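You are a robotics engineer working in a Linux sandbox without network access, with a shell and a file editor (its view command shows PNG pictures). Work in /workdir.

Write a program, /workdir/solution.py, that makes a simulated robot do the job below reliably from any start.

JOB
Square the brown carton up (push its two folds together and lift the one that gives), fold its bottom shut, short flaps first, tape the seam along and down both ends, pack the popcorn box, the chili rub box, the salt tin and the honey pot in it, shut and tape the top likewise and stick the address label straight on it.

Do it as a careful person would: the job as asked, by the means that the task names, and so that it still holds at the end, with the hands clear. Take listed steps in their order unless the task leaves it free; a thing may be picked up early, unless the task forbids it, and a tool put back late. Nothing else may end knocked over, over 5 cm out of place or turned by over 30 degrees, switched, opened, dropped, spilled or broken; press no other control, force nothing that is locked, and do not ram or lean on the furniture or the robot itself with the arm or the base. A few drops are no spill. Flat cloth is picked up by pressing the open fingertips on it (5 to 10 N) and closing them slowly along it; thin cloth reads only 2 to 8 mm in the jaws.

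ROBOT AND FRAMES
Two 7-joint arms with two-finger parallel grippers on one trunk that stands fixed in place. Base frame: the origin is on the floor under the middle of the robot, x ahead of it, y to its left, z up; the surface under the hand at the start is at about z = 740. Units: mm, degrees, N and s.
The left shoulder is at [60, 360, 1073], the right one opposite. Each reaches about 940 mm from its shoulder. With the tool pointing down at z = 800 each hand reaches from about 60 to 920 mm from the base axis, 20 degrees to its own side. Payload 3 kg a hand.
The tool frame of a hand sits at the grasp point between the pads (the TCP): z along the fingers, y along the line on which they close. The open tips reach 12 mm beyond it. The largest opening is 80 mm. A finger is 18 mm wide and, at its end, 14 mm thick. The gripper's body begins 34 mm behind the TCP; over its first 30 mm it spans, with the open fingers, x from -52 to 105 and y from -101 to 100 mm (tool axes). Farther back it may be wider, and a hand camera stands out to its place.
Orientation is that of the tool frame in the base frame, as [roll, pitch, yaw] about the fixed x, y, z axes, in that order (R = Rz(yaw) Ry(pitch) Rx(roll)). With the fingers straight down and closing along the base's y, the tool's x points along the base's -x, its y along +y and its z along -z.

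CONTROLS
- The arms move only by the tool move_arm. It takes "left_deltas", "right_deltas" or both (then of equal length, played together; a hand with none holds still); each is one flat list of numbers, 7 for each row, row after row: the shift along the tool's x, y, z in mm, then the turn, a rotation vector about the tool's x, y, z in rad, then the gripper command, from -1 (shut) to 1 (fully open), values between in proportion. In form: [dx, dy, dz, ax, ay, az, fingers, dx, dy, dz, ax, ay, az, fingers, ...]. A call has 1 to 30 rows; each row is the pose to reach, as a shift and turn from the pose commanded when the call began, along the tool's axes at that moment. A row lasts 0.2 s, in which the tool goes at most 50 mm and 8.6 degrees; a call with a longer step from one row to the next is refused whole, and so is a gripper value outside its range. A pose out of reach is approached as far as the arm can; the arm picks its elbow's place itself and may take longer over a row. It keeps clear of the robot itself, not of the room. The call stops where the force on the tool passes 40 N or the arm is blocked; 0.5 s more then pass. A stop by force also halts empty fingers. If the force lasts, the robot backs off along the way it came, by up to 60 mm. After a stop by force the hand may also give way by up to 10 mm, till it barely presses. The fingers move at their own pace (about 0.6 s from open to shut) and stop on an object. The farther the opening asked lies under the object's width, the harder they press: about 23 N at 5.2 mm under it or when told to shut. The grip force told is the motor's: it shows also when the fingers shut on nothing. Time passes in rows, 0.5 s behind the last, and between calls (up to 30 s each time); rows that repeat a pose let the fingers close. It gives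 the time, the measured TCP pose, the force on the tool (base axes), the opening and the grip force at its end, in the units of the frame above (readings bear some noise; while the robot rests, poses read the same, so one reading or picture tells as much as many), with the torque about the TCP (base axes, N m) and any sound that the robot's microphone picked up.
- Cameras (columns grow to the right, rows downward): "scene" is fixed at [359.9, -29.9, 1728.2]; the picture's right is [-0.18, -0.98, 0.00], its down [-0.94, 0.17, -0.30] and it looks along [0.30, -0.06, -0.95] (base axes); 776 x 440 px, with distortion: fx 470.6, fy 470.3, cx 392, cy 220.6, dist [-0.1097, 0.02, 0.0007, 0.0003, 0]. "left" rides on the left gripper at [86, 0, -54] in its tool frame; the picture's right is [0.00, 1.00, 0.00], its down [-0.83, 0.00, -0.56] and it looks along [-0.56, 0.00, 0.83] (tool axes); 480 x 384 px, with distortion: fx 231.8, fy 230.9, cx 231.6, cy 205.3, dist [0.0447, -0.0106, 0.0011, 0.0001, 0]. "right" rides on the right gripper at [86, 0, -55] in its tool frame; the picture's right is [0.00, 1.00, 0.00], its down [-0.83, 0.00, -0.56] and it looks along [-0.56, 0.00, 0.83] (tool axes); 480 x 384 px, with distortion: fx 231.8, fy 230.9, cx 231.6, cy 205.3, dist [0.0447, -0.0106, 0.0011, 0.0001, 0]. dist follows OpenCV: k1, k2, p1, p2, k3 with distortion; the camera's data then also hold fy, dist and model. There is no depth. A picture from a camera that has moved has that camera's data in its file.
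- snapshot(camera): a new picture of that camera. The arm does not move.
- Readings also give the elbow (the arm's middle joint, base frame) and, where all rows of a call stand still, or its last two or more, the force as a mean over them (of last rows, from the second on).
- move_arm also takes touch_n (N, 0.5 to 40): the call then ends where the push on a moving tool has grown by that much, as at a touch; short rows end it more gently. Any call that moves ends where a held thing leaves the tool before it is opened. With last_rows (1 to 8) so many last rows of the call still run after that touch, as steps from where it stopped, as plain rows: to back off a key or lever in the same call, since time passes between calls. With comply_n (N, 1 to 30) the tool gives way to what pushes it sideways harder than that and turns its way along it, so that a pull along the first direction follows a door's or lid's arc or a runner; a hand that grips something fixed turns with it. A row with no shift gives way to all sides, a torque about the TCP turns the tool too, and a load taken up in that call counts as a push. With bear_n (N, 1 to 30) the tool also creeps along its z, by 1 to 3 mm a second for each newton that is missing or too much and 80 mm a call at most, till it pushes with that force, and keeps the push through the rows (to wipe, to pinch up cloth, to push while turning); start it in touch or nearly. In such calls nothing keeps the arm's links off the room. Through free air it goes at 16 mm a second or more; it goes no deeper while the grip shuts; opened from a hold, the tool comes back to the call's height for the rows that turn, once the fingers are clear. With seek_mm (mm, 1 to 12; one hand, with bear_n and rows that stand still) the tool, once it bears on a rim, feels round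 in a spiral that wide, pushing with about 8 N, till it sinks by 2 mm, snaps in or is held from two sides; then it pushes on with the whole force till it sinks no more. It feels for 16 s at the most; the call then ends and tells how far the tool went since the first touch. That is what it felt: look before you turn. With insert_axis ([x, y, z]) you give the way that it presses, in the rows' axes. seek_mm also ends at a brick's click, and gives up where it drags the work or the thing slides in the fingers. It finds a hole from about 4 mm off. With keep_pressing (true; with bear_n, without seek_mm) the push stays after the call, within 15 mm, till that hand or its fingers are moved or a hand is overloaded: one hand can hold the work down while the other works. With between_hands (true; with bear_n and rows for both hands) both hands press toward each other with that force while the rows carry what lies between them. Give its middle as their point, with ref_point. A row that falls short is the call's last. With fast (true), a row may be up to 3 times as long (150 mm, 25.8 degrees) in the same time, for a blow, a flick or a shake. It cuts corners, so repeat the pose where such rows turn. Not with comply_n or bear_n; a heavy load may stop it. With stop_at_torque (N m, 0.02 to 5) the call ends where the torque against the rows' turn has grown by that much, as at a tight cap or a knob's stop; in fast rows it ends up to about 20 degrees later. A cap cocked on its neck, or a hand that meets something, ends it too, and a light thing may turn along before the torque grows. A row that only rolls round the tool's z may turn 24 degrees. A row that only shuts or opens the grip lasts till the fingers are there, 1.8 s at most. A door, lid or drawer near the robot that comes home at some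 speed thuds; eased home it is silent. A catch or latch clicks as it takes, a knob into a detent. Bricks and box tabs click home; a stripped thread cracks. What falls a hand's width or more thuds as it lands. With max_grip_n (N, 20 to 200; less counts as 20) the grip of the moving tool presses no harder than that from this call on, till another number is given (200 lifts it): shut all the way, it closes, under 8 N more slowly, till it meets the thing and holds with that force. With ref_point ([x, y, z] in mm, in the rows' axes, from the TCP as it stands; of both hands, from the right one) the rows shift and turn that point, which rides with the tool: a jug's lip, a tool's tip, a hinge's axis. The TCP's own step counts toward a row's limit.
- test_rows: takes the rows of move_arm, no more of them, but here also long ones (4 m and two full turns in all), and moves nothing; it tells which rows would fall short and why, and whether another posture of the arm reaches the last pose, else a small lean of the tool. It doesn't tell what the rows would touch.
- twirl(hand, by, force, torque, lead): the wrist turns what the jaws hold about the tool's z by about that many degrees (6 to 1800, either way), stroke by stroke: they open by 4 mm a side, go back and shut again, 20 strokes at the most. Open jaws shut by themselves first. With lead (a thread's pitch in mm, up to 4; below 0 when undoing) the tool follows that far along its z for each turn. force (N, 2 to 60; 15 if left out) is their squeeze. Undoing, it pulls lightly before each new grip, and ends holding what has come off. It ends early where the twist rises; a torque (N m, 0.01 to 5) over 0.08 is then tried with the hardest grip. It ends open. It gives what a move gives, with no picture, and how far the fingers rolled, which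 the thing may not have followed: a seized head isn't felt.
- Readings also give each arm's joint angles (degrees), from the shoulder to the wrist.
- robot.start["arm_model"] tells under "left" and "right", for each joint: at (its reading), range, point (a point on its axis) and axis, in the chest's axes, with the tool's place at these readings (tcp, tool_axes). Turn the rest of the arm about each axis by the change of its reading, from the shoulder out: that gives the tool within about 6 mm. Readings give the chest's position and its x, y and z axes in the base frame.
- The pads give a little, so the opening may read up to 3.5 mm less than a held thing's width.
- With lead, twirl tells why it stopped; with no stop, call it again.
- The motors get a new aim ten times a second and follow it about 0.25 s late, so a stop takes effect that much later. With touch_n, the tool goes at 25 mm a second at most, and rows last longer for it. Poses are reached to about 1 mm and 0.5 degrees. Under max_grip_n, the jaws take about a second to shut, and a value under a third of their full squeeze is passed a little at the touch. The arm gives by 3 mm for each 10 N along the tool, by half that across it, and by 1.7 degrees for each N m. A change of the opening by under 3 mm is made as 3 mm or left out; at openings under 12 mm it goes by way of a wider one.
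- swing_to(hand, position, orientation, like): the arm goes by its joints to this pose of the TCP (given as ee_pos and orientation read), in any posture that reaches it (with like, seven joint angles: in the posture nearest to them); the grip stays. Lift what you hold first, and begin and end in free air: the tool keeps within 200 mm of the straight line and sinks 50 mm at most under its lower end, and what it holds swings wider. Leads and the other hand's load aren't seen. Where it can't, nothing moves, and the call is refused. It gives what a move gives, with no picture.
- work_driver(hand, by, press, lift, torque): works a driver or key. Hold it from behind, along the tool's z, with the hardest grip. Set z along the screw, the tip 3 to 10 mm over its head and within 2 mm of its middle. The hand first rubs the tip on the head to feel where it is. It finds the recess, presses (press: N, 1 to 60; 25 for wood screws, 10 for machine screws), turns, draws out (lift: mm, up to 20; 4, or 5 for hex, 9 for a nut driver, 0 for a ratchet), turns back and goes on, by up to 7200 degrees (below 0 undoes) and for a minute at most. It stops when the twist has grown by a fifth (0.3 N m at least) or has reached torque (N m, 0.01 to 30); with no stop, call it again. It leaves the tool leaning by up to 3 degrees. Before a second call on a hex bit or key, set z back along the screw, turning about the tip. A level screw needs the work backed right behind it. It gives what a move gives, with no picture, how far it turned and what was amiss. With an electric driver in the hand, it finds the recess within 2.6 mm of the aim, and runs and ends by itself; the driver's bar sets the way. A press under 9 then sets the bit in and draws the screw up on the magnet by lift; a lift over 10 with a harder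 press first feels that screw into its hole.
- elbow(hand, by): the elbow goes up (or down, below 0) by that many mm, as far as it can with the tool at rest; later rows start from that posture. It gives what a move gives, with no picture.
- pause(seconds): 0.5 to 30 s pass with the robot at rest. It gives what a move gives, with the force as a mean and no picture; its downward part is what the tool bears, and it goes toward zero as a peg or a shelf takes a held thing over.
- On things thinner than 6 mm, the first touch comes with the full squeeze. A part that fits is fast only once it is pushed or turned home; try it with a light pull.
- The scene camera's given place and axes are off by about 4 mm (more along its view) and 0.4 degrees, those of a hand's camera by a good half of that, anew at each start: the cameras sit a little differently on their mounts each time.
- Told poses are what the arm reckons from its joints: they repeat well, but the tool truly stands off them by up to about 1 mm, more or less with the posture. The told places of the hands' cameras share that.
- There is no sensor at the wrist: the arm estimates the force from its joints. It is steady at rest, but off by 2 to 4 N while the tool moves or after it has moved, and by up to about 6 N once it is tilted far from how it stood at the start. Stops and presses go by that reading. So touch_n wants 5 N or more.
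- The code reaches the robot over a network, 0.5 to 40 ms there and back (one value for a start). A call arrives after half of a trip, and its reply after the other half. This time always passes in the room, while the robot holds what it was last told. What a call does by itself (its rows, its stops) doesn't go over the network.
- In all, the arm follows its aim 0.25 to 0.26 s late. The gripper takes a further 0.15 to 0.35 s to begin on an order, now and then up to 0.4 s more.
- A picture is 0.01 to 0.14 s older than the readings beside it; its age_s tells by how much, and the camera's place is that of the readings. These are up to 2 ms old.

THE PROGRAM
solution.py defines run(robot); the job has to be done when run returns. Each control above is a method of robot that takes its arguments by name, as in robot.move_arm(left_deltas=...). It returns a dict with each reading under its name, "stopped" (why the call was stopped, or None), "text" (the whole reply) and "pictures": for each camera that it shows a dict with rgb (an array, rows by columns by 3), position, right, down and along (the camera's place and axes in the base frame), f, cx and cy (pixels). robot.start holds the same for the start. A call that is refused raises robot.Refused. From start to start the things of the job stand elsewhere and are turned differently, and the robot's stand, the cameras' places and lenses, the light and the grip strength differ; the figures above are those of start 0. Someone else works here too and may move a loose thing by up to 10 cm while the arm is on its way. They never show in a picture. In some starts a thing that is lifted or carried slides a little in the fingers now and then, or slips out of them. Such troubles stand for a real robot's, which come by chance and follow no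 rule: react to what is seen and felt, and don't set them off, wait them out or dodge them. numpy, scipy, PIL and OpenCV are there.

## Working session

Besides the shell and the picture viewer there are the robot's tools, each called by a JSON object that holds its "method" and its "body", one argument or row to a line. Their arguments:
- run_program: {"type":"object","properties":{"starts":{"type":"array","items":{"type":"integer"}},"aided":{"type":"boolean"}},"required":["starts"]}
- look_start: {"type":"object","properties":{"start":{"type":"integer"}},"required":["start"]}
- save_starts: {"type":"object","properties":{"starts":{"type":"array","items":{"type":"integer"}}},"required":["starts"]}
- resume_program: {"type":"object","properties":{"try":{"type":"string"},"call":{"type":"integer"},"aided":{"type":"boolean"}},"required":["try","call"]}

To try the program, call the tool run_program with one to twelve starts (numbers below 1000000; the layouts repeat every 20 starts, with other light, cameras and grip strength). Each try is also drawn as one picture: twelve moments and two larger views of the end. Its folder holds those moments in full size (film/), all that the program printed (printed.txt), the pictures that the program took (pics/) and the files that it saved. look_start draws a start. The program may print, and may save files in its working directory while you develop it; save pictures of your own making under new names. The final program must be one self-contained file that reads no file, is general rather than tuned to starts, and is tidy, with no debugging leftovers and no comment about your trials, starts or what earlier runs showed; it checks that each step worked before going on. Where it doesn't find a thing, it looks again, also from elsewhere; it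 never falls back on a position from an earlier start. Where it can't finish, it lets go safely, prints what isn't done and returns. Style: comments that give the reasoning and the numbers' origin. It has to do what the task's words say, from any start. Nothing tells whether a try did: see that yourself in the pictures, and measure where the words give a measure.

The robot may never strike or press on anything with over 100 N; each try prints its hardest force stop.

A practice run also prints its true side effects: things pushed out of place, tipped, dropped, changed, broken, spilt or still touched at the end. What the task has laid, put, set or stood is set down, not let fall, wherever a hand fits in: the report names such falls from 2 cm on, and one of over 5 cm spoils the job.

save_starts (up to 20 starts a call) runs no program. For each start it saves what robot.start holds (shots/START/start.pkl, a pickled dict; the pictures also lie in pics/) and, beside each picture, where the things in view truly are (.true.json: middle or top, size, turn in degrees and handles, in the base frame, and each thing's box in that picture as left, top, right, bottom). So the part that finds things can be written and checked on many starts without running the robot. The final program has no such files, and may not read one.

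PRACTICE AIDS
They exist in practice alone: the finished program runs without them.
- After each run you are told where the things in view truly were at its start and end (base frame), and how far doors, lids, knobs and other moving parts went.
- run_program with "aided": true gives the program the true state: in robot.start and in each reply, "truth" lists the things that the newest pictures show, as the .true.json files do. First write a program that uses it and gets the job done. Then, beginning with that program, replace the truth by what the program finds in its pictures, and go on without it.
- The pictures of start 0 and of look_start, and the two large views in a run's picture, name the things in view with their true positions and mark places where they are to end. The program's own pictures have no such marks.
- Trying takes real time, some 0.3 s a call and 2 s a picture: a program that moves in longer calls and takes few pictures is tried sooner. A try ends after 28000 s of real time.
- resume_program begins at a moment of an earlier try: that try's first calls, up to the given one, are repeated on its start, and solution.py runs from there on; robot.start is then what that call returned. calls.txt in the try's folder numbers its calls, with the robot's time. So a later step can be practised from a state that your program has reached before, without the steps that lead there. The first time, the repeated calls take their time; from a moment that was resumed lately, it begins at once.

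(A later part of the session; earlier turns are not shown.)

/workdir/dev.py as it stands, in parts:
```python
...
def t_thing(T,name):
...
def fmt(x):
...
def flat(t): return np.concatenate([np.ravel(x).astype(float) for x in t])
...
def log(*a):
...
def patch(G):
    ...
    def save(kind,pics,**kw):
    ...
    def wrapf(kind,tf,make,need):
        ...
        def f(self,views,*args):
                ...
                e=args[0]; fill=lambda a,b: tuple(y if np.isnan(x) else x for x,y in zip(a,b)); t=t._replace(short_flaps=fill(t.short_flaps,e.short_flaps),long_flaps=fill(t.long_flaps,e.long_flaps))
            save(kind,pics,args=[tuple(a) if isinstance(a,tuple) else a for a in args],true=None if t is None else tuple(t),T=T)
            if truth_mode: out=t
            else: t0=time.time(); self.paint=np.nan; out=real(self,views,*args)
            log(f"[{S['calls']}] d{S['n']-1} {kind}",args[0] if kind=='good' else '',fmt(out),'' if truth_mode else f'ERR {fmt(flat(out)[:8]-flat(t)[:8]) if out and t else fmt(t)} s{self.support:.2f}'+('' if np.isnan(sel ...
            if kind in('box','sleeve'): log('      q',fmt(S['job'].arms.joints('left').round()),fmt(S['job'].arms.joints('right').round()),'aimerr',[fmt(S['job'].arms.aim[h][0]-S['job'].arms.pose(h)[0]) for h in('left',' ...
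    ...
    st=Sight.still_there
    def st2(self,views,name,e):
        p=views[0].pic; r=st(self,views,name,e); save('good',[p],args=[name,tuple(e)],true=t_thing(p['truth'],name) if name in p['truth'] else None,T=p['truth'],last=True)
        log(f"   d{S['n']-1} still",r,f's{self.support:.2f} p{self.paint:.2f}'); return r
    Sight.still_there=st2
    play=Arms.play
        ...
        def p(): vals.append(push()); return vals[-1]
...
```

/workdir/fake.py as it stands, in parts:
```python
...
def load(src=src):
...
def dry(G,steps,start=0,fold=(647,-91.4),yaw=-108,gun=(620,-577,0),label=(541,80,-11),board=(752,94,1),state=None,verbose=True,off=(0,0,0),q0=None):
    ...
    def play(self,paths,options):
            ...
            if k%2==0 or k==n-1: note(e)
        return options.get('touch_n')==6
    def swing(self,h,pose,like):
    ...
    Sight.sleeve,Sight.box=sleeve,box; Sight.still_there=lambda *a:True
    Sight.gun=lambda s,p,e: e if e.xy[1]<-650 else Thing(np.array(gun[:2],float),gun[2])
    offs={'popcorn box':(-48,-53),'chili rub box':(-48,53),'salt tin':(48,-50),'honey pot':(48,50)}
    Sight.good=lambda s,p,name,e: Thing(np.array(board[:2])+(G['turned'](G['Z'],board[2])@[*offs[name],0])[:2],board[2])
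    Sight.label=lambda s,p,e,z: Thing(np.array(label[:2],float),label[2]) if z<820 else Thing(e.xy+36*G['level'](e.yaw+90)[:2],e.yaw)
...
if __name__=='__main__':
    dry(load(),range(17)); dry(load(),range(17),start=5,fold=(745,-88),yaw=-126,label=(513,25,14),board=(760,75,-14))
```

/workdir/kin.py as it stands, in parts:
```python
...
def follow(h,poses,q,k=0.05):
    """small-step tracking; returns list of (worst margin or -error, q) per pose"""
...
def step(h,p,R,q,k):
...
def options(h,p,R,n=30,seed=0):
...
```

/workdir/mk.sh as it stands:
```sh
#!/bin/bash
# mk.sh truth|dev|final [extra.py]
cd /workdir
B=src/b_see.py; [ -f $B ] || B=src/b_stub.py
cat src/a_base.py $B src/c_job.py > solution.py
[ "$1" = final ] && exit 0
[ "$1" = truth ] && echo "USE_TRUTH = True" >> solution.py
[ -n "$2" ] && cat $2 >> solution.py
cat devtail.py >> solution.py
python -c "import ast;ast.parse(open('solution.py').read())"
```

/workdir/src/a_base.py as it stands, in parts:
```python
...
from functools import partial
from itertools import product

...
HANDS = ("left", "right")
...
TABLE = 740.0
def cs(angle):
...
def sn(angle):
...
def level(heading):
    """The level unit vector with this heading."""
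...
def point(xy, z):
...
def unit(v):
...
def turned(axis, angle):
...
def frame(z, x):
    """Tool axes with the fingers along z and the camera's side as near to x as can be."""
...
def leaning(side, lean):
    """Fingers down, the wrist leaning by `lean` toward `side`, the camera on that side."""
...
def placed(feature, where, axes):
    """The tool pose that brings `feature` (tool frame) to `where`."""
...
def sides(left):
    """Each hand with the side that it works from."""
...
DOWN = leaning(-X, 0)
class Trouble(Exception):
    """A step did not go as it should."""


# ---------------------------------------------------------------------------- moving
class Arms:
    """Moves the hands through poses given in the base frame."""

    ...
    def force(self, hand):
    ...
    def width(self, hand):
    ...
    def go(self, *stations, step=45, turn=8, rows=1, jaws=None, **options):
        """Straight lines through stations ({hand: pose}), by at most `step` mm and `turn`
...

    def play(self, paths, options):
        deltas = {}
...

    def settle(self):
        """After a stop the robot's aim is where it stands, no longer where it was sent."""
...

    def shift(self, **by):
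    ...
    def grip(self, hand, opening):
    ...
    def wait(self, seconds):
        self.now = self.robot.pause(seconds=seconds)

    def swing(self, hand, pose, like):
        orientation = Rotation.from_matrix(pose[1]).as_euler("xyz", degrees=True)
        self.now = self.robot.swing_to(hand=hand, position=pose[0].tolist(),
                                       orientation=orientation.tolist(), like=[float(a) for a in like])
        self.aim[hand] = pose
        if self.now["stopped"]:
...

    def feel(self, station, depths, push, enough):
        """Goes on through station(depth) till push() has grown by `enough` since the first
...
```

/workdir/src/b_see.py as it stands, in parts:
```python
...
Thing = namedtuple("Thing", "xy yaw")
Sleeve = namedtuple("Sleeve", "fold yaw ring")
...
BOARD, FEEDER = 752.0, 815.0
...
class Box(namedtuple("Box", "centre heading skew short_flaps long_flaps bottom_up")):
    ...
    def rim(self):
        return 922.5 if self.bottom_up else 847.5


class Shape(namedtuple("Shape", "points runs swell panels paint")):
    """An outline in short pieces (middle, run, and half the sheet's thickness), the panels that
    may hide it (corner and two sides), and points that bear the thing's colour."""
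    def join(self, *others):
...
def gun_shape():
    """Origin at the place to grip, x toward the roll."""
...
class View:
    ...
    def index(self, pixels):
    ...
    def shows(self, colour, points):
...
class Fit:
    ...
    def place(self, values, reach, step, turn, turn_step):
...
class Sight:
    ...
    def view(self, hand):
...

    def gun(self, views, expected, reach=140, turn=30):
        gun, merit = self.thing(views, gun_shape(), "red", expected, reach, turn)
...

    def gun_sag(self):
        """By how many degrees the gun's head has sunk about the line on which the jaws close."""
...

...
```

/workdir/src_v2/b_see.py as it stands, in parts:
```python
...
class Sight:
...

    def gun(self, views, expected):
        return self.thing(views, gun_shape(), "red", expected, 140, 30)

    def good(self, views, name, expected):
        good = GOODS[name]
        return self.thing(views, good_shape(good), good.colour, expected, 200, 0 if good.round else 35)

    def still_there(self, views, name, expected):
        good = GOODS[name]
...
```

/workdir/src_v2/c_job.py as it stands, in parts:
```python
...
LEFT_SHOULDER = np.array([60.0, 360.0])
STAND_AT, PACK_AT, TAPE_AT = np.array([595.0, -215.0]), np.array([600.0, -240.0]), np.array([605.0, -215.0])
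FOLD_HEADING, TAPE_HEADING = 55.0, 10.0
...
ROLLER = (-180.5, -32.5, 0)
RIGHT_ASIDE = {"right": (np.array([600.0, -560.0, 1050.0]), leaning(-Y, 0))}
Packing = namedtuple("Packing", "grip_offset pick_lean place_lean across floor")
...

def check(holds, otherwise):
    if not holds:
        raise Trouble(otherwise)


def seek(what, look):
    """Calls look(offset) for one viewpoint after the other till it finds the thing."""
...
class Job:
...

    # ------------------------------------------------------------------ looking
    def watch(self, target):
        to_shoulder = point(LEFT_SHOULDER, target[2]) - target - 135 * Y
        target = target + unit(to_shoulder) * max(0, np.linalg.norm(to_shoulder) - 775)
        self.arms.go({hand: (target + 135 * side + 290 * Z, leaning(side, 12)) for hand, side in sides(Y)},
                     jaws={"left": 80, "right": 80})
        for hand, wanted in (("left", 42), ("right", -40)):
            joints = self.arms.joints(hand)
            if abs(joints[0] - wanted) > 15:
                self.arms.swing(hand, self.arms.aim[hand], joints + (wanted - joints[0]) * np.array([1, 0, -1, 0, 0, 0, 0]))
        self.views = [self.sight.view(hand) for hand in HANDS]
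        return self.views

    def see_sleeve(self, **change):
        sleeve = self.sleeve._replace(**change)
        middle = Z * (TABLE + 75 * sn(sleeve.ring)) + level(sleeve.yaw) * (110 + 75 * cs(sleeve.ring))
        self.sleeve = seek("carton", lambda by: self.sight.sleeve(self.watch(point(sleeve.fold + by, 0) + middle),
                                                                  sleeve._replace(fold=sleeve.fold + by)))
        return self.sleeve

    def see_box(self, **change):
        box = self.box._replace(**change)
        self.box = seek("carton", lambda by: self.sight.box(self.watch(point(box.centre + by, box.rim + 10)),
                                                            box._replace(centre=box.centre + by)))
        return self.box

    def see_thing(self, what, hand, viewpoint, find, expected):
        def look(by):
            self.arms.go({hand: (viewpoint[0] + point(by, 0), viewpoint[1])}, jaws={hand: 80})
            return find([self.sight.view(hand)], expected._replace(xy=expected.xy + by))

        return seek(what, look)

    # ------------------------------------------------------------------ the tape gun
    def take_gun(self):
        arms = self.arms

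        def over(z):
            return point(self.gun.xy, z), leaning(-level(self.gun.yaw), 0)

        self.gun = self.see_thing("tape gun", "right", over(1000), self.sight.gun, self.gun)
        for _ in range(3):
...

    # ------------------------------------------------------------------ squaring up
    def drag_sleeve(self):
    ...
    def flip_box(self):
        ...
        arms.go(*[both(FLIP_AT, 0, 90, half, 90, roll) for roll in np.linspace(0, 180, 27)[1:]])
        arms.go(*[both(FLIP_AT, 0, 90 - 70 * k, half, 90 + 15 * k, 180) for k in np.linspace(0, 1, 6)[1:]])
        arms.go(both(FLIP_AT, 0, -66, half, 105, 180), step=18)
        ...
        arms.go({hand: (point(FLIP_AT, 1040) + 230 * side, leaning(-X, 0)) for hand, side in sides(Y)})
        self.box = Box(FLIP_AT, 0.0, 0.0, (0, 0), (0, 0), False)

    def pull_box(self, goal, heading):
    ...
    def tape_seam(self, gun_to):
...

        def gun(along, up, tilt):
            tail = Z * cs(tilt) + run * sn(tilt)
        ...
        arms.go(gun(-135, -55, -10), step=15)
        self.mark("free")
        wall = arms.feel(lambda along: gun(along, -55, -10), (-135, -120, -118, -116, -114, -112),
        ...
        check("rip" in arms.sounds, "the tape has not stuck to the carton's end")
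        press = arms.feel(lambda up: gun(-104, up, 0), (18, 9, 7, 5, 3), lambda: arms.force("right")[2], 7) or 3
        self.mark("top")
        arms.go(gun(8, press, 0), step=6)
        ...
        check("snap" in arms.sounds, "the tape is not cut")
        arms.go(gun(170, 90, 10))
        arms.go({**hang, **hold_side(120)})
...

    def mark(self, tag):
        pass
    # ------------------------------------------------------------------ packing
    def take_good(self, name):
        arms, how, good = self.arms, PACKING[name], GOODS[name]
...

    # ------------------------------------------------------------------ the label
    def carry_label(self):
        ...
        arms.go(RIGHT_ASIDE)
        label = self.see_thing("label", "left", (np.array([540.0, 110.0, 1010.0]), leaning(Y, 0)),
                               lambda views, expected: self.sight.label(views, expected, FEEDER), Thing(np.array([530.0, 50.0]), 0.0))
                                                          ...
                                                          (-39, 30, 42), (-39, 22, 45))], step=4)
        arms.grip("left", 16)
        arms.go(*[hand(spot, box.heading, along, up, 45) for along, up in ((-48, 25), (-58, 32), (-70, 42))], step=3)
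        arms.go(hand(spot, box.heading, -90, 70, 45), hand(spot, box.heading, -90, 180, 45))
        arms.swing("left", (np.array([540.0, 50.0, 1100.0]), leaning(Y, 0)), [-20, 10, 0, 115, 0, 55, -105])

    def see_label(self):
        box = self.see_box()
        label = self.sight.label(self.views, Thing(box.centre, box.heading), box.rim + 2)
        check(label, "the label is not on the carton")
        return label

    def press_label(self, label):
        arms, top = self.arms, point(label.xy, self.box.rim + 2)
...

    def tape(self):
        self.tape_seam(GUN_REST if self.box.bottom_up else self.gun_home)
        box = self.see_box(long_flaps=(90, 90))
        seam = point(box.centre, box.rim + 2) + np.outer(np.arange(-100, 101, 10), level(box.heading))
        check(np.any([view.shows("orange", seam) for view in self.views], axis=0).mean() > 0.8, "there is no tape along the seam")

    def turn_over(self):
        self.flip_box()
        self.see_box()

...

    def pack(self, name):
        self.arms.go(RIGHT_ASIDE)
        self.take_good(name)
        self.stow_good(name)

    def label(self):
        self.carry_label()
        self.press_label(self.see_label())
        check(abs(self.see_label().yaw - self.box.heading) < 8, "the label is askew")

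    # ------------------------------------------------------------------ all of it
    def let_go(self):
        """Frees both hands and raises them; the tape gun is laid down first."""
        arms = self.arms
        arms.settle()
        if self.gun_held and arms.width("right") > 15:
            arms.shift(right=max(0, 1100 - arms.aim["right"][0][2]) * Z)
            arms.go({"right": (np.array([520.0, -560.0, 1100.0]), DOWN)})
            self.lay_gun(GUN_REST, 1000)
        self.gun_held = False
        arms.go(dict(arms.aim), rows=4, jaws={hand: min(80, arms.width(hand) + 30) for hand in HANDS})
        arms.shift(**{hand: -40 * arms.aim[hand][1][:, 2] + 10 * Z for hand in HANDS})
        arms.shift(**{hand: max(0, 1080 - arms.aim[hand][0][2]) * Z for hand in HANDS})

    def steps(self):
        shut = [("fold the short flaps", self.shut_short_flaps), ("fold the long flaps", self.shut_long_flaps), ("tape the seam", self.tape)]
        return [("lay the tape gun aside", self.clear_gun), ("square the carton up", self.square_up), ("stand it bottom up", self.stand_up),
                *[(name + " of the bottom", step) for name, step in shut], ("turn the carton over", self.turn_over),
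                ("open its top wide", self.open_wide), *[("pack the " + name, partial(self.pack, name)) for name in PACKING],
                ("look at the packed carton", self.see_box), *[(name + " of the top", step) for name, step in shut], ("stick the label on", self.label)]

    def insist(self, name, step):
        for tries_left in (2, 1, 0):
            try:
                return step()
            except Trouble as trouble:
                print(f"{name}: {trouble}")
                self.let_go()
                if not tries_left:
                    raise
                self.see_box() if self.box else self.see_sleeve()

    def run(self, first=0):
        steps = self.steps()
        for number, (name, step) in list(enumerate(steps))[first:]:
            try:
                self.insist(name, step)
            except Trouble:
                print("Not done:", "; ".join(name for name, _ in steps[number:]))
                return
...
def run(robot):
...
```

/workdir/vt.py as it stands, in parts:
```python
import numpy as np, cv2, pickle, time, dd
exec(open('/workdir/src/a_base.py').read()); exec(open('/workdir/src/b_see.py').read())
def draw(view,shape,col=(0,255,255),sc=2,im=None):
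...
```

```bash
cd /workdir && python - <<'E'
def sub(s,old,new):
    assert s.count(old)==1,(s.count(old),old); return s.replace(old,new)
def cut(s,a,b,new):
    i=s.index(a); j=s.index(b,i); return s[:i]+new+s[j:]
s=open('src/a_base.py').read()
s=sub(s,'''    """A step did not go as it should."""
''','''    """A step did not go as it should."""


class OutOfReach(Trouble):
    """The hand has gone only as far as the arm can."""
''')
s=cut(s,'    def play(self','    def settle(','''    def call(self, control, **arguments):
        try:
            self.now = getattr(self.robot, control)(**arguments)
        except self.robot.Refused as refusal:
            raise Trouble(f"{control} was refused: {refusal}") from None
        self.sounds += re.findall(r"\\w+", " ".join(re.findall("heard:(.*)", self.now["text"])))

    def play(self, paths, options):
        deltas = {}
        for hand, path in paths.items():
            p0, axes0 = self.aim[hand]
            deltas[hand + "_deltas"] = [
                float(value) for p, axes in path
                for value in (*axes0.T @ (p - p0), *Rotation.from_matrix(axes0.T @ axes).as_rotvec(),
                              self.opening[hand] / 40 - 1)]
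        self.call("move_arm", **deltas, **options)
        stopped = self.now["stopped"]
        if not stopped and "out of reach" not in self.now["text"]:
            self.aim.update({hand: path[-1] for hand, path in paths.items()})
            return False
        self.settle()
        if not stopped:
            raise OutOfReach("a pose is out of reach")
        check("as much as was asked" in stopped, stopped)
        return True

''')
s=sub(s,'        self.now = self.robot.pause(seconds=seconds)','        self.call("pause", seconds=seconds)')
s=sub(s,'''        self.now = self.robot.swing_to(hand=hand, position=pose[0].tolist(),
                                       orientation=orientation.tolist(), like=[float(a) for a in like])
''','''        self.call("swing_to", hand=hand, position=pose[0].tolist(), orientation=orientation.tolist(),
                  like=[float(angle) for angle in like])
''')
s=sub(s,'''# ---------------------------------------------------------------------------- moving''','''def check(holds, otherwise):
    if not holds:
        raise Trouble(otherwise)


# ---------------------------------------------------------------------------- moving''')
s=sub(s,'from itertools import product','from itertools import cycle, product')
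open('src/a_base.py','w').write(s)

s=open('src/b_see.py').read()
s=cut(s,'    def gun(self, views','    def gun_sag','''    def gun(self, views, expected):
        for reach, turn in ((140, 30), (260, 180)):
            gun, merit = self.thing(views, gun_shape(), "red", expected, reach, turn)
            if merit > 0.78:
                return gun
        return None

''')
open('src/b_see.py','w').write(s)

s=open('src/c_job.py').read()
s=cut(s,'RIGHT_ASIDE =','    # ------------------------------------------------------------------ looking','''GUN_LYING, GUN_CARRIED = 769, 815
GUN_HIGH = {"right": (np.array([520.0, -560.0, 1100.0]), DOWN)}
RIGHT_ASIDE = {"right": (np.array([600.0, -560.0, 1050.0]), leaning(-Y, 0))}
REST = {"right": (RIGHT_ASIDE["right"], (-21, 6, 0, 114, 0, 60, -110)),
        "left": ((np.array([540.0, 50.0, 1100.0]), leaning(Y, 0)), (-20, 10, 0, 115, 0, 55, -105))}
Packing = namedtuple("Packing", "grip_offset grip_depth pick_lean place_lean across floor")
PACKING = {"popcorn box": Packing(-4, 8, 12, 22, 38, 747), "chili rub box": Packing(11, 7, 18, 21, 7, 747),
           "salt tin": Packing(0, 12, 12, 14, 44, 785), "honey pot": Packing(0, 12, 12, 12, -8, 779)}


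def reaching(heading, lean):
    """Fingers down and, by `lean`, toward the heading; the camera on that side."""
    return leaning(level(heading), -lean)


def seek(look):
    """Calls look(offset) for one viewpoint after the other till it finds the thing."""
    for offset in ((0, 0), (-40, -70), (50, 60), (80, -100), (-50, 110)):
        found = look(np.array(offset, float))
        if found:
            return found
    return None


class Job:
    def __init__(self, robot):
        self.arms = Arms(robot)
        self.sight = Sight(robot, self.arms)
        self.sleeve = Sleeve(np.array([660.0, -90.0]), -97.0, 2.0)
        self.gun = Thing(np.array([620.0, -570.0]), 0.0)
        self.box = self.gun_home = self.views = None
        self.gun_held = self.tape_cut = self.label_carried = False
        self.good_held = self.good_lost_at = None
        self.can_yaws = cycle((0, -75, -35))

''')
s=cut(s,'    def watch(self','    # ------------------------------------------------------------------ squaring up','''    def watch(self, target):
        to_shoulder = point(LEFT_SHOULDER, target[2]) - target - 135 * Y
        target = target + unit(to_shoulder) * max(0, np.linalg.norm(to_shoulder) - 775)
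        with suppress(OutOfReach):
            self.arms.go({hand: (target + 135 * side + 290 * Z, leaning(side, 12)) for hand, side in sides(Y)},
                         jaws={"left": 80, "right": 80})
        for hand, wanted in (("left", 42), ("right", -40)):
            joints = self.arms.joints(hand)
            if abs(joints[0] - wanted) > 15:
                self.arms.swing(hand, self.arms.aim[hand], joints + (wanted - joints[0]) * np.array([1, 0, -1, 0, 0, 0, 0]))
        self.views = [self.sight.view(hand) for hand in HANDS]
        return self.views

    def see_sleeve(self, **change):
        expected = self.sleeve._replace(**change)
        middle = Z * (TABLE + 75 * sn(expected.ring)) + level(expected.yaw) * (110 + 75 * cs(expected.ring))
        sleeve = seek(lambda by: self.sight.sleeve(self.watch(point(expected.fold + by, 0) + middle),
                                                   expected._replace(fold=expected.fold + by)))
        check(sleeve, "the carton is not to be seen")
        self.sleeve = sleeve
        return sleeve

    def see_box(self, **change):
        expected = self.box._replace(**change)
        box = seek(lambda by: self.sight.box(self.watch(point(expected.centre + by, expected.rim + 10)),
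                                             expected._replace(centre=expected.centre + by)))
        check(box, "the carton is not to be seen")
        self.box = box
        return box

    def see_thing(self, hand, viewpoint, find, expected):
        def look(by):
            with suppress(OutOfReach):
                self.arms.go({hand: (viewpoint[0] + point(by, 0), viewpoint[1])}, jaws={hand: 80})
            self.views = [self.sight.view(hand)]
            return find(self.views, expected._replace(xy=expected.xy + by))

        return seek(look)

    # ------------------------------------------------------------------ the tape gun
    @staticmethod
    def at_gun(place, z):
        return {"right": (point(place.xy, z), leaning(-level(place.yaw), 0))}

    def see_gun(self):
        gun = self.see_thing("right", (point(self.gun.xy, 1000), DOWN), self.sight.gun, self.gun)
        check(gun, "the tape gun is not to be seen")
        self.gun = gun._replace(yaw=(gun.yaw + 180) % 360 - 180)
        return self.gun

    def take_gun(self):
        arms = self.arms
        arms.go(self.at_gun(self.gun, 1000), self.at_gun(self.gun, 870), jaws={"right": 60})
        gun = self.sight.gun([self.sight.view("right")], self.gun)
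        check(gun and np.linalg.norm(gun.xy - self.gun.xy) < 25, "the tape gun is no longer under the hand")
        arms.go(self.at_gun(gun, 820), step=15)
        check(not arms.go(self.at_gun(gun, GUN_LYING), step=5, touch_n=8), "the fingers have met something at the tape gun")
        check(17 < arms.grip("right", 0) < 26, "the tape gun's handle is not in the jaws")
        self.gun, self.gun_held = gun, True
        arms.go(self.at_gun(gun, GUN_CARRIED), step=20)

    def lay_gun(self, place):
        arms = self.arms
        height = min(1000, arms.aim["right"][0][2])
        arms.go(self.at_gun(place, height), self.at_gun(place, 785), step=25)
        arms.go(self.at_gun(place, GUN_LYING), step=5)
        arms.grip("right", 60)
        self.gun, self.gun_held = place, False
        arms.shift(right=140 * Z)

    def move_gun(self, place):
        """Sees to it that the gun lies there."""
        for _ in range(3):
            gun = self.see_gun()
            self.gun_home = self.gun_home or gun
            if np.linalg.norm(gun.xy - place.xy) < 15 and abs(gun.yaw - place.yaw) < 8:
                return
            self.take_gun()
            self.arms.go(self.at_gun(place._replace(yaw=gun.yaw), GUN_CARRIED), step=25)
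            self.lay_gun(place)
        raise Trouble("the tape gun does not stay where it is laid")

''')
s=sub(s,'''        arms.go(*[both(FLIP_AT, 0, 90 - 70 * k''','''        self.box, self.tape_cut = Box(FLIP_AT, 0.0, 0.0, (0, 0), (0, 0), False), False
        arms.go(*[both(FLIP_AT, 0, 90 - 70 * k''')
s=sub(s,'''        self.box = Box(FLIP_AT, 0.0, 0.0, (0, 0), (0, 0), False)
''','')
s=cut(s,'        def gun(along, up, tilt):','        self.mark("free")','''        roller, sag = np.array(ROLLER, float), 0

        def gun(along, up, tilt):
            where, axes = placed(roller, top + run * along + Z * up, frame(left, Z * cs(tilt) + run * sn(tilt)))
            return {"right": (where, axes @ turned(Y, -sag))}

        def beside(pitch, across, z):
            return {"right": placed(ROLLER, point(top - 135 * run - across * left, z), leaning(left, -pitch))}

        def weight():
            return arms.force("left")[2]

        arms.go(hold_both(85, 130))
        arms.go(hold_both(85, 56), step=20)
        arms.feel(lambda up: hold_both(85, up), (50, -11, -13, -15, -17), weight, 20)
        self.take_gun()
        arms.go(beside(0, 440, GUN_CARRIED), beside(45, 350, 800), beside(90, 230, 800), step=35)
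        sag = self.sight.gun_sag()
        arms.go(gun(-150, -55, -10), step=30)
''')
s=cut(s,'        press = arms.feel(lambda up: gun(-104','        self.mark("top")','''        press = arms.feel(lambda up: gun(-104, up, 0), (22, 18, 15, 12, 9, 7, 5, 3), lambda: arms.force("right")[2], 7) or 3
        roller[0] -= max(0, press - 9)
        press = min(press, 9)
''')
s=cut(s,'        arms.go(gun(170, 90, 10))','    def mark(','''        self.tape_cut = True
        arms.go(gun(170, 90, 10))
        arms.go({"right": (np.array([520.0, -450.0, 1150.0]), frame(left, Z)), **hold_side(120)})
        arms.go(GUN_HIGH)
        self.mark("cut")
        self.lay_gun(gun_to)

''')
s=cut(s,'    def take_good(self','    # ------------------------------------------------------------------ the label','''    def see_good(self, name):
        viewpoint = np.array([705.0, 5.0, 990.0]), reaching(0, 15)
        return self.see_thing("left", viewpoint, lambda views, expected: self.sight.good(views, name, expected, 200),
                              Thing(np.array([755.0, 60.0]), 0.0))

    def take_good(self, name, far):
        arms, how, can_yaw = self.arms, PACKING[name], next(self.can_yaws)

        def at(lying, up):
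            yaw = can_yaw if lying.good.form == "can" else (lying.yaw + 155) % 180 - 155
            offset = min(how.grip_offset, lying.good.depth / 2 - 12)
            lean = max(how.pick_lean, (np.linalg.norm(lying.xy - LEFT_SHOULDER) - 785) / 4.2)
            return {"left": (point(lying.xy, lying.floor + lying.good.height - how.grip_depth + up) + offset * level(yaw),
                             reaching(yaw, lean))}

        arms.go(at(far, 170), at(far, 75))
        lying = self.sight.good(self.views + [self.sight.view("left")], name, far, 24)
        check(lying, f"the {name} is no longer under the hand")
        arms.go(at(lying, 36), step=12)
        arms.go(at(lying, 0), step=5, touch_n=8)
        check(arms.pose("left")[0][2] < at(lying, 7)["left"][0][2], f"the fingers have met something at the {name}")
        check(self.sight.still_there([self.sight.view("left")], lying), f"the {name} is not between the fingers")
        check(abs(arms.grip("left", 0) - lying.good.width + 1) < 4, f"the {name} is not in the jaws")
        self.good_held, self.can_yaws = at(lying, 0), cycle((0, -75, -35))
        arms.shift(left=(990 - arms.aim["left"][0][2]) * Z)
        return lying.good

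    def stow_good(self, name, good):
        arms, box, how = self.arms, self.box, PACKING[name]

        def in_box(underside, nudge=0):
            across = level(box.heading - 90) * (how.across + nudge)
            return {"left": (point(box.centre, underside + good.height - how.grip_depth) + across,
                             reaching(box.heading - 90, how.place_lean))}

        arms.go(in_box(955))
        self.mark(name)
        for nudge in (0, -4):
            arms.go(in_box(box.rim + 22, nudge), step=15)
            if not arms.go(in_box(how.floor + 18, nudge), step=5, touch_n=8):
                check(arms.go(in_box(TABLE, nudge), step=2, touch_n=6), f"the {name} finds no rest in the carton")
                break
        self.mark("touched")
        check(arms.pose("left")[0][2] + how.grip_depth < box.rim + 2, f"the {name} stands out of the carton")
        arms.grip("left", min(80, good.width + 16))
        self.good_held = None
        arms.go(in_box(955, nudge), step=20)
        self.mark("packed")

    def return_good(self):
        arms, (where, axes) = self.arms, self.good_held["left"]
        arms.shift(left=max(0, 990 - arms.aim["left"][0][2]) * Z)
        arms.go({"left": (point(where, 990), axes)}, {"left": (where + 20 * Z, axes)}, step=30)
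        arms.go({"left": (where - 4 * Z, axes)}, step=2, touch_n=6)

''')
s=cut(s,'        label = self.see_thing("label"','        slant =','''        label = self.see_thing("left", (np.array([540.0, 110.0, 1010.0]), leaning(Y, 0)),
                               lambda views, expected: self.sight.label(views, expected, FEEDER), Thing(np.array([530.0, 50.0]), 0.0))
        check(label, "the label is not to be seen")
''')
s=sub(s,'''        arms.grip("left", 16)
''','''        arms.grip("left", 16)
        self.label_carried = True
''')
s=sub(s,'''        arms.swing("left", (np.array([540.0, 50.0, 1100.0]), leaning(Y, 0)), [-20, 10, 0, 115, 0, 55, -105])''','''        arms.swing("left", *REST["left"])''')
s=cut(s,'    def see_label(','    def press_label','''    def see_label(self):
        box = self.see_box()
        return self.sight.label(self.views, Thing(box.centre, box.heading), box.rim + 2)

''')
s=cut(s,'    def tape(self):','        box = self.see_box(long_flaps=(90, 90))','''    def tape(self):
        if not self.tape_cut:
            self.move_gun(GUN_REST)
            self.tape_seam(GUN_REST if self.box.bottom_up else self.gun_home)
''')
s=sub(s,'''        check(np.any([view.shows("orange", seam) for view in self.views], axis=0).mean() > 0.8, "there is no tape along the seam")''',
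'''        self.tape_cut = np.any([view.shows("orange", seam) for view in self.views], axis=0).mean() > 0.8
        check(self.tape_cut, "there is no tape along the seam")''')
s=sub(s,'''        self.flip_box()
        self.see_box()''','''        if self.box.bottom_up:
            self.flip_box()
        self.see_box()''')
s=cut(s,'    def pack(self','    def steps(self','''    def pack(self, name):
        self.arms.go(RIGHT_ASIDE)
        lying, lost_at = self.see_good(name), self.good_lost_at
        if lost_at is None or not self.box.holds(lying.xy if lying else lost_at):
            check(lying, f"the {name} is not to be seen")
            self.stow_good(name, self.take_good(name, lying))
        self.good_lost_at = None

    def label(self):
        if not self.label_carried:
            self.carry_label()
        label = self.see_label()
        self.label_carried = bool(label)
        check(label, "the label is not on the carton")
        self.press_label(label)
        label = self.see_label()
        check(label and abs(label.yaw - self.box.heading) < 8, "the label does not lie straight")

    # ------------------------------------------------------------------ all of it
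    def let_go(self):
        """Sets down what is held, frees both hands and brings them to rest high over the table."""
        arms = self.arms
        arms.settle()
        with suppress(Trouble):
            if self.gun_held and arms.width("right") > 15:
                arms.shift(right=max(0, 1100 - arms.aim["right"][0][2]) * Z)
                arms.go(GUN_HIGH)
                self.lay_gun(GUN_REST)
            if self.good_held and arms.width("left") > 30 and "left the tool" not in arms.now["text"]:
                self.return_good()
                self.good_held = None
        if self.gun_held:
            self.gun = Thing(np.minimum(arms.aim["right"][0][:2], (640, -400)), 0.0)
        if self.good_held:
            self.good_lost_at = arms.aim["left"][0][:2]
        self.gun_held, self.good_held = False, None
        with suppress(Trouble):
            arms.go(dict(arms.aim), rows=4, jaws={hand: min(80, arms.width(hand) + 20) for hand in HANDS})
        for hand in HANDS:
            with suppress(Trouble):
                fingers = arms.aim[hand][1][:, 2]
                arms.shift(**{hand: 30 * Z if fingers[2] < -0.9 else 10 * Z - 40 * fingers})
        for hand in HANDS:
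            with suppress(Trouble):
                arms.shift(**{hand: max(0, 1080 - arms.aim[hand][0][2]) * Z})
        for hand, (pose, like) in REST.items():
            with suppress(Trouble):
                arms.swing(hand, pose, like)

''')
s=sub(s,'("lay the tape gun aside", self.clear_gun)','("lay the tape gun aside", partial(self.move_gun, GUN_REST))')
s=sub(s,'''for name, step in shut], ("stick the label on", self.label)]''','''for name, step in shut],
                ("put the tape gun back", lambda: self.move_gun(self.gun_home)), ("stick the label on", self.label)]''')
s=cut(s,'    def insist(','    def run(self','''    def insist(self, name, step):
        """Gives a step four tries, with a fresh look at the carton before each new one."""
        for failures in range(4):
            try:
                if failures:
                    self.see_box() if self.box else self.see_sleeve()
                step()
                return True
            except Trouble as trouble:
                print(f"Trouble as I {name}: {trouble}")
                self.let_go()
        return False

''')
s=cut(s,'            try:\n                self.insist(name, step)','                print("Not done','''            if not self.insist(name, step):
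''')
open('src/c_job.py','w').write(s)
s=open('src/b_see.py').read()
s=sub(s,'''        return 922.5 if self.bottom_up else 847.5
''','''        return 922.5 if self.bottom_up else 847.5

    def holds(self, xy):
        return (abs(point(xy - self.centre, 0) @ turned(Z, self.heading))[:2] < (125, 90)).all()
''')
open('src/b_see.py','w').write(s)

s=open('dev.py').read()
s=sub(s,"ERR {fmt(flat(out)[:8]-flat(t)[:8]) if out and t else fmt(t)}","ERR {fmt(flat(out[:2] if kind==\"good\" else out)[:8]-flat(t)[:8]) if out and t else fmt(t)}")
s=sub(s,"args[0] if kind=='good' else '',fmt(out),","args[0] if kind=='good' else '',fmt(out[:3]+(out.good.height,round(self.merit*100)) if out and kind=='good' else out),")
s=sub(s,"args=[tuple(a) if isinstance(a,tuple) else a for a in args]","args=[tuple(a[:2] if kind=='good' else a) if isinstance(a,tuple) else a for a in args]")
s=cut(s,"    def st2(","    Sight.still_there=st2","""    def st2(self,views,e):
        name=sys._getframe(1).f_locals['name']; p=views[0].pic; r=st(self,views,e); save('good',[p],args=[name,tuple(e[:2])],true=t_thing(p['truth'],name) if name in p['truth'] else None,T=p['truth'],last=True)
        if not r: log(f"   d{S['n']-1} still",r)
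        return r
    sag=Sight.gun_sag
    def sag2(self): r=sag(self); log('   sag',r); return r
    Sight.gun_sag=sag2
""")
open('dev.py','w').write(s)

s=open('fake.py').read()
s=sub(s,"Sight.good=lambda s,p,name,e: Thing(np.array(board[:2])+(G['turned'](G['Z'],board[2])@[*offs[name],0])[:2],board[2])",
 "Sight.gun_sag=lambda s:0; Sight.good=lambda s,p,name,e,r: G['Lying'](np.array(board[:2])+(G['turned'](G['Z'],board[2])@[*offs[name],0])[:2],board[2],752,G['GOODS'][name])")
s=sub(s,"Sight.gun=lambda s,p,e: e if e.xy[1]<-650 else Thing(np.array(gun[:2],float),gun[2])","Sight.gun=lambda s,p,e: e if e.xy[1]<-650 or n['s'] else Thing(np.array(gun[:2],float),gun[2])")
s=sub(s,"        return options.get('touch_n')==6","        if options.get('touch_n')==6:\n            p,Rr=self.aim['left']; self.aim['left']=(p+[0,0,0],Rr)\n        return options.get('touch_n')==6")
s=s.replace("range(17)","range(18)")
open('fake.py','w').write(s)
E
sed -i 's/range(17)/range(18)/' t_all.py; export OMP_NUM_THREADS=1; python fake.py 2>&1 | cut -c1-260
```

```text
0 t=19 look c375 m41r4 | take_gun c519 m58r4 | move_gun c531 m59r4 | lay_gun c562 m57r2
1 t=95 watch c82 m32l4 | drag_sleeve c71 m22l2 | pop_sleeve c169 m37l2 o20r0gun | overbend_sleeve c122 m34l4
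2 t=119 stand_sleeve c218 m26r4 o-2r20table | watch c183 m44l4
3 t=147 fold_short_flaps c49 m22r4 | watch c107 m28l4
4 t=178 pull_box c190 m49l4 | watch c184 m41l4 | fold_long_flaps c53 m54r4
5 t=277 look c214 m41l4 | tape_seam c21(24, 0) m-26r4 o-16r12leaf | take_gun c206 m47l7 | lay_gun c298 m42r2 | watch c183 m41l4
6 t=313 flip_box c142 m23r2 o12l20table | watch c184 m21l4
7 t=349 pull_box c130 m26l4 | watch c144 m51l4 | splay_long_flaps c38 m47l6
8 t=378 pack c219 m51l4 | look c332 m51l4 | take_good c428 m50l2 o17l8goods | stow_good c173 m25l2
9 t=407 pack c173 m33l4 | look c202 m42l4 | take_good c445 m49l6 o10l12goods | stow_good c195 m31l2
10 t=437 pack c195 m46l4 | look c224 m52l4 | take_good c430 m32l2 o15l0goods | stow_good c163 m-6l4
11 t=468 pack c163 m2l4 | look c193 m28l4 | take_good c449 m42l2 o21l12goods | stow_good c196 m34l2
12 t=472 watch c155 m41l4
13 t=500 fold_short_flaps c49 m22r4 | watch c107 m27l4
14 t=547 raise_long_flaps c93 m28r4 | watch c180 m38l6 | pull_box c190 m50r4 | fold_long_flaps c53 m46l6
15 t=647 look c214 m55l4 | tape_seam c21(24, 0) m-26r4 o-16r12leaf | take_gun c218 m49l2 | lay_gun c111 m12r1 | watch c145 m29r1
16 t=650 look c202 m55l4
17 t=709 carry_label c147 m21l4 | look c365 m49l4 | watch c183 m43l4 | press_label c199 m33l4
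0 t=19 look c273 m36r4 | take_gun c444 m44l4 | move_gun c452 m44l4 | lay_gun c476 m44l4
1 t=96 watch c82 m32l4 | drag_sleeve c71 m22l2 | pop_sleeve c171 m37l2 o20r0gun | overbend_sleeve c122 m34l4 o4l20feeder
2 t=119 stand_sleeve c218 m26r4 o-2r20table | watch c184 m44l4
3 t=146 fold_short_flaps c49 m22r4 | watch c107 m29l4
4 t=179 pull_box c190 m49l4 | watch c183 m41l4 | fold_long_flaps c53 m51l6
5 t=278 look c214 m41l4 | tape_seam c21(24, 0) m-26r4 o-16r12leaf | take_gun c204 m48l7 | lay_gun c298 m42r2 | watch c183 m41l4
6 t=314 flip_box c142 m23r2 o12l20table | watch c184 m21l4
7 t=350 pull_box c130 m26l4 | watch c144 m51l4 | splay_long_flaps c38 m47l6
8 t=380 pack c219 m51l4 | look c332 m51l4 | take_good c427 m51l7 o17l8goods | stow_good c173 m24l2
9 t=408 pack c173 m33l4 | look c202 m42l4 | take_good c444 m47l7 o10l12goods | stow_good c195 m30l2
10 t=438 pack c195 m46l4 | look c224 m52l4 | take_good c420 m29l2 o15l0goods | stow_good c163 m-6l4
11 t=469 pack c163 m2l4 | look c193 m28l4 | take_good c442 m36l2 o21l12goods | stow_good c196 m34l2
12 t=473 watch c155 m41l4
13 t=501 fold_short_flaps c49 m22r4 | watch c107 m27l4
14 t=548 raise_long_flaps c93 m28r4 | watch c180 m38l6 | pull_box c190 m50r4 | fold_long_flaps c53 m47l6
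15 t=648 look c214 m55l4 | tape_seam c21(24, 0) m-26r4 o-16r12leaf | take_gun c218 m49l2 | lay_gun c111 m12r1 | watch c145 m29r1
16 t=651 look c202 m55l4
17 t=709 carry_label c154 m34l4 | look c365 m49l4 | watch c183 m43l4 | press_label c199 m33l4
```

```bash
cd /workdir && export OMP_NUM_THREADS=1 && sed -i 's/"salt tin": Packing(0, 12, 12, 14, 44, 785)/"salt tin": Packing(0, 12, 14, 18, 44, 785)/' src/c_job.py && cat > t1.py <<'E'
from fake import *
G=load(); globals().update({k:G[k] for k in('placed','leaning','level','frame','X','Y','Z','ROLLER','point','DOWN','cs','sn')})
top=point((605,-215),849.5); run=-level(10); left=level(100)
def gun(along,up,tilt): return placed(ROLLER, top + run * along + Z * up, frame(left, Z * cs(tilt) + run * sn(tilt)))
o,Q=dry(G,range(5),verbose=0); print(Q)
pre=[(point((585,-712),1000),DOWN),(point((585,-712),769),DOWN),(point((585,-712),815),DOWN)]
for P in ([placed(ROLLER,np.array(p,float),leaning(level(h),-pitch)) for p,h,pitch in S] for S in (
   (((814,-625,815),100,0),((799,-536,800),100,45),((778,-418,800),100,90)),
   (((700,-660,815),90,0),((730,-560,800),95,45),((765,-420,800),100,90)),
   (((720,-700,815),110,10),((740,-560,800),105,50),((765,-400,800),100,90)),)):
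    path=pre+P+[gun(-150,-55,-10),gun(-120,-55,-10),gun(-104,9,0),gun(60,9,10),gun(128,-10,62),gun(118,-62,62),gun(180,-40,30)]
    for (w,q),p in list(zip(kin.follow('right',path,Q['right']),path))[2:]: print(round(w),q.round(),p[0].round())
    print()
path=pre+[(point((585,-712),1000),DOWN),(np.array([520.,-560,1100]),DOWN),(np.array([520.,-450,1150]),frame(left,Z)),gun(-100,130,-10),gun(-145,40,-10)]+path[6:]
for (w,q),p in list(zip(kin.follow('right',path,Q['right']),path))[7:]: print(round(w),q.round(),p[0].round())
E
python t1.py
```

```text
{'left': array([ 33.50535666,  23.93532854,   3.81859673,  65.6473571 ,
         8.07811014,  83.25317858, -53.54862095]), 'right': array([-36.7497013 ,  -3.39480677,  32.38049447,  99.97755218,
        13.85806369,  83.99232302, -96.01287783])}
63 [-45.  36.  12. 108. -12.  37. -26.] [ 585. -712.  815.]
42 [-5. 57. -2. 68.  2. 55. 73.] [ 815. -442.  815.]
33 [-21.  66.  17.  41.  26.  92.  65.] [ 809. -405.  928.]
-25 [-32.  92.  70.  21.  14. 108.  80.] [ 810. -412.  980.]
-19 [-26.  91.  74.  43.  13.  84.  88.] [ 815. -178.  967.]
12 [-37.  87.  73.  63.  14.  76.  86.] [ 786. -183.  967.]
15 [-49.  78.  77.  84.  18.  68.  77.] [ 739. -191. 1039.]
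22 [-82.  69.  83. 130.  25.  58.  58.] [ 547. -225. 1042.]
11 [-117.   72.   74.  163.    5.   58.    2.] [ 337. -262.  953.]
13 [-109.   72.   65.  158.    3.   55.   -4.] [ 347. -261.  901.]
15 [-111.   62.   82.  159.   22.   60.   26.] [ 367. -257.  982.]

63 [-45.  36.  12. 108. -12.  37. -26.] [ 585. -712.  815.]
41 [-7. 43. -4. 95.  4. 43. 78.] [ 732. -480.  815.]
45 [-27.  47.  15.  76.  32.  78.  58.] [ 751. -430.  928.]
-18 [-34.  86.  51.  29.  32. 108.  76.] [ 797. -414.  980.]
-13 [-23.  86.  62.  42.  25.  86.  85.] [ 815. -178.  967.]
19 [-33.  80.  62.  62.  27.  78.  81.] [ 786. -183.  967.]
23 [-45.  69.  67.  83.  32.  72.  70.] [ 739. -191. 1039.]
33 [-79.  54.  79. 128.  39.  65.  48.] [ 547. -225. 1042.]
12 [-113.   58.   77.  162.   21.   61.  -11.] [ 337. -262.  953.]
14 [-103.   60.   66.  157.   18.   58.  -17.] [ 347. -261.  901.]
16 [-109.   48.   84.  158.   35.   66.   15.] [ 367. -257.  982.]

63 [-45.  36.  12. 108. -12.  37. -26.] [ 585. -712.  815.]
62 [-22.  37.   6.  99.   6.  51.  50.] [ 690. -522.  846.]
46 [-29.  53.  18.  64.  28.  92.  55.] [ 741. -440.  938.]
-13 [-31.  89.  55.  23.  29. 109.  78.] [ 797. -394.  980.]
-8 [-23.  85.  60.  42.  28.  86.  84.] [ 815. -178.  967.]
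20 [-33.  79.  60.  62.  30.  79.  80.] [ 786. -183.  967.]
25 [-44.  67.  65.  83.  34.  73.  69.] [ 739. -191. 1039.]
35 [-78.  51.  78. 128.  43.  67.  46.] [ 547. -225. 1042.]
12 [-112.   55.   78.  162.   25.   63.  -15.] [ 337. -262.  953.]
14 [-101.   57.   66.  157.   22.   59.  -20.] [ 347. -261.  901.]
16 [-108.   44.   84.  157.   39.   69.   12.] [ 367. -257.  982.]

36 [-14.  63.  24.  50.  66.  94.  81.] [ 810. -179. 1062.]
23 [-11.  76.  22.  39.  64.  95.  78.] [ 815. -178.  967.]
34 [-15.  65.  22.  59.  65.  93.  70.] [ 786. -183.  967.]
41 [-21.  48.  24.  80.  68.  92.  57.] [ 739. -191. 1039.]
49 [-33.  18.  25. 125.  71.  97.  30.] [ 547. -225. 1042.]
17 [-42.   6.  21. 157.  59.  97. -46.] [ 337. -262.  953.]
19 [-41.  19.  20. 152.  58.  90. -50.] [ 347. -261.  901.]
21 [-40.   4.  21. 153.  63. 100.  -9.] [ 367. -257.  982.]
```

```bash
cd /workdir && export OMP_NUM_THREADS=1 && python - <<'E'
s=open('t1.py').read()
a=s.index('   (((814'); b=s.index('    path=pre+P')
s=s[:a]+'''   (((560,-740,815),90,0),((560,-450,800),100,90),((730,-340,800),100,90)),
   (((600,-760,815),110,0),((520,-560,800),100,50),((520,-420,810),100,90),((720,-340,830),100,90)),
   (((720,-700,815),150,0),((600,-560,800),120,50),((560,-420,810),100,90),((720,-340,850),100,90)),
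   (((700,-620,815),180,10),((560,-420,810),100,90),((720,-340,850),100,90)),
   )):
'''+s[b:s.index('path=pre+[(point((585,-712),1000)')]
s=s.replace('gun(-150,-55,-10)','gun(-145,-55,-10)').replace(',gun(118,-62,62),gun(180,-40,30)','').replace('gun(60,9,10),','').replace('[2:]: print','[3:]: print')
open('t1.py','w').write(s)
E
python t1.py
```

```text
{'left': array([ 33.50535666,  23.93532854,   3.81859673,  65.6473571 ,
         8.07811014,  83.25317858, -53.54862095]), 'right': array([-36.7497013 ,  -3.39480677,  32.38049447,  99.97755218,
        13.85806369,  83.99232302, -96.01287783])}
51 [-16.  28.  -4. 123.   4.  30.  67.] [ 592. -560.  815.]
52 [-46.  41.  19.  96.  52. 110.  42.] [ 592. -444.  980.]
35 [-29.  64.  24.  59.  58. 103.  60.] [ 762. -334.  980.]
25 [-13.  74.  26.  44.  61.  93.  76.] [ 810. -179.  967.]
34 [-17.  65.  26.  60.  62.  91.  70.] [ 786. -183.  967.]
40 [-23.  49.  28.  80.  65.  90.  58.] [ 739. -191. 1039.]
17 [-48.   7.  27. 157.  59.  96. -45.] [ 337. -262.  953.]

48 [-23.  26.   0. 126.  -0.  28.  47.] [ 569. -579.  815.]
48 [-37.  16.  14. 122.  37.  77.  37.] [ 532. -440.  938.]
54 [-44.  32.  17. 109.  53. 109.  37.] [ 552. -414.  990.]
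41 [-29.  58.  22.  65.  60. 104.  60.] [ 752. -334. 1010.]
26 [-13.  73.  24.  44.  63.  94.  76.] [ 810. -179.  967.]
34 [-16.  65.  24.  59.  64.  92.  70.] [ 786. -183.  967.]
40 [-22.  48.  26.  80.  67.  91.  57.] [ 739. -191. 1039.]
17 [-45.   7.  24. 157.  59.  97. -46.] [ 337. -262.  953.]

50 [-31.  27.   8. 124.  -7.  30.  12.] [ 580. -582.  815.]
52 [-35.  28.  16. 104.  24.  89.  33.] [ 570. -443.  938.]
61 [-44.  38.  20. 100.  54. 108.  42.] [ 592. -414.  990.]
42 [-30.  57.  24.  65.  60. 103.  62.] [ 752. -334. 1030.]
25 [-13.  74.  25.  44.  62.  94.  76.] [ 810. -179.  967.]
34 [-17.  65.  25.  60.  63.  91.  70.] [ 786. -183.  967.]
40 [-23.  48.  27.  80.  66.  90.  58.] [ 739. -191. 1039.]
17 [-47.   7.  26. 157.  59.  97. -46.] [ 337. -262.  953.]

47 [-39.  20.  13. 127. -13.  43. -15.] [ 522. -588.  846.]
50 [-43.  38.  19. 100.  54. 108.  41.] [ 592. -414.  990.]
42 [-30.  57.  23.  65.  60. 104.  61.] [ 752. -334. 1030.]
25 [-13.  74.  24.  44.  63.  94.  76.] [ 810. -179.  967.]
34 [-16.  65.  24.  60.  64.  92.  70.] [ 786. -183.  967.]
40 [-22.  48.  26.  80.  66.  91.  57.] [ 739. -191. 1039.]
17 [-46.   7.  25. 157.  59.  97. -46.] [ 337. -262.  953.]
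```

```bash
cd /workdir && export OMP_NUM_THREADS=1 && python - <<'E'
def sub(s,old,new):
    assert s.count(old)==1,(s.count(old),old); return s.replace(old,new)
def cut(s,a,b,new):
    i=s.index(a); j=s.index(b,i); return s[:i]+new+s[j:]
s=open('src/c_job.py').read()
s=cut(s,'        def beside(','        def weight','''        def carried(where, tail, pitch):
            return {"right": placed(ROLLER, np.array(where, float), reaching(tail, pitch))}

''')
s=cut(s,'        arms.go(beside(0','        self.mark("free")','''        arms.go(carried((720, -700, GUN_CARRIED), 150, 0), carried((600, -560, 800), 120, 50),
                carried((560, -420, 810), 100, 90))
        sag = self.sight.gun_sag()
        arms.go(carried(top - 145 * run - 125 * left - 55 * Z, box.heading + 90, 90), gun(-145, -55, -10), step=35)
''')
open('src/c_job.py','w').write(s)
E
python t_all.py 2>&1 | cut -c1-200
```

```text
(1, 'overbend_sleeve') [(122, '(24, 12)', 0), (34, 'l4', 0), (8, 'l20feeder', 9)]
(2, 'stand_sleeve') [(218, '(18, 18)', 0), (26, 'r4', 0), (-2, 'r20table', 0)]
(5, 'tape_seam') [(21, '(24, 0)', 0), (15, 'r4', 0), (100, 'l20feeder', 12)]
(6, 'flip_box') [(142, '(16, 14)', 0), (19, 'l2', 2), (10, 'l25feeder', 12)]
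(8, 'take_good') [(413, '(13, 18)', 9), (47, 'l2', 9), (8, 'l18feeder', 15)]
(9, 'take_good') [(443, '(13, 18)', 2), (46, 'l7', 5), (10, 'l12goods', 0)]
(10, 'take_good') [(417, '(13, 18)', 18), (25, 'l4', 9), (14, 'l0goods', 0)]
(10, 'stow_good') [(166, '(13, 18)', 0), (11, 'l4', 4), (57, 'l18table', 0)]
(15, 'tape_seam') [(21, '(24, 0)', 0), (9, 'r4', 0), (26, 'l20feeder', 12)]
(17, 'carry_label') [(109, '(26, 43)', 13), (16, 'l4', 17), (56, 'l0table', 2)]
```

```bash
cd /workdir && export OMP_NUM_THREADS=1 && python - <<'E'
def sub(s,old,new):
    assert s.count(old)==1,(s.count(old),old); return s.replace(old,new)
s=open('src/c_job.py').read()
s=sub(s,'''        arms.go(carried(top - 145 * run - 125 * left - 55 * Z, box.heading + 90, 90), gun(-145, -55, -10), step=35)
''','''        arms.go(gun(-146, -55, 6, 125), gun(-143, -55, -4), step=35)
''')
s=sub(s,'''        def gun(along, up, tilt):
            where, axes = placed(roller, top + run * along + Z * up, frame(left, Z * cs(tilt) + run * sn(tilt)))
''','''        def gun(along, up, tilt, aside=0):
            where, axes = placed(roller, top + run * along - left * aside + Z * up, frame(left, Z * cs(tilt) + run * sn(tilt)))
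''')
s=sub(s,'np.array([605.0, -215.0])','np.array([602.0, -215.0])')
s=sub(s,'"salt tin": Packing(0, 12, 14, 18, 44, 785)','"salt tin": Packing(0, 12, 15, 20, 42, 785)')
open('src/c_job.py','w').write(s)
E
cat > t1.py <<'E'
from fake import *
for off in ((0,0,0),(11,0,3),(-11,0,-3),(5,-10,-3),(0,11,3)):
    o,_=dry(load(),range(18),verbose=0,off=np.array(off,float))
    print(off,[(n,f,round(v[0]),round(v[2]),v[3]) for n,(nm,R) in enumerate(o) for f,v in R.items() if v[0]<20 or v[2]<15])
E
python t1.py; cat > x_shoot.py <<'E'
SHOOT=('packed','pinched','label over')
E
./mk.sh dev x_shoot.py; python -m pyflakes solution.py 2>/dev/null | head
```

```text
(0, 0, 0) [(5, 'tape_seam', 21, 15, 'r4')]
(11, 0, 3) [(5, 'tape_seam', 21, 15, 'r4')]
(-11, 0, -3) [(5, 'tape_seam', 21, 15, 'r4')]
(5, -10, -3) [(5, 'tape_seam', 21, 15, 'r4')]
(0, 11, 3) [(5, 'tape_seam', 21, 15, 'r4')]
```

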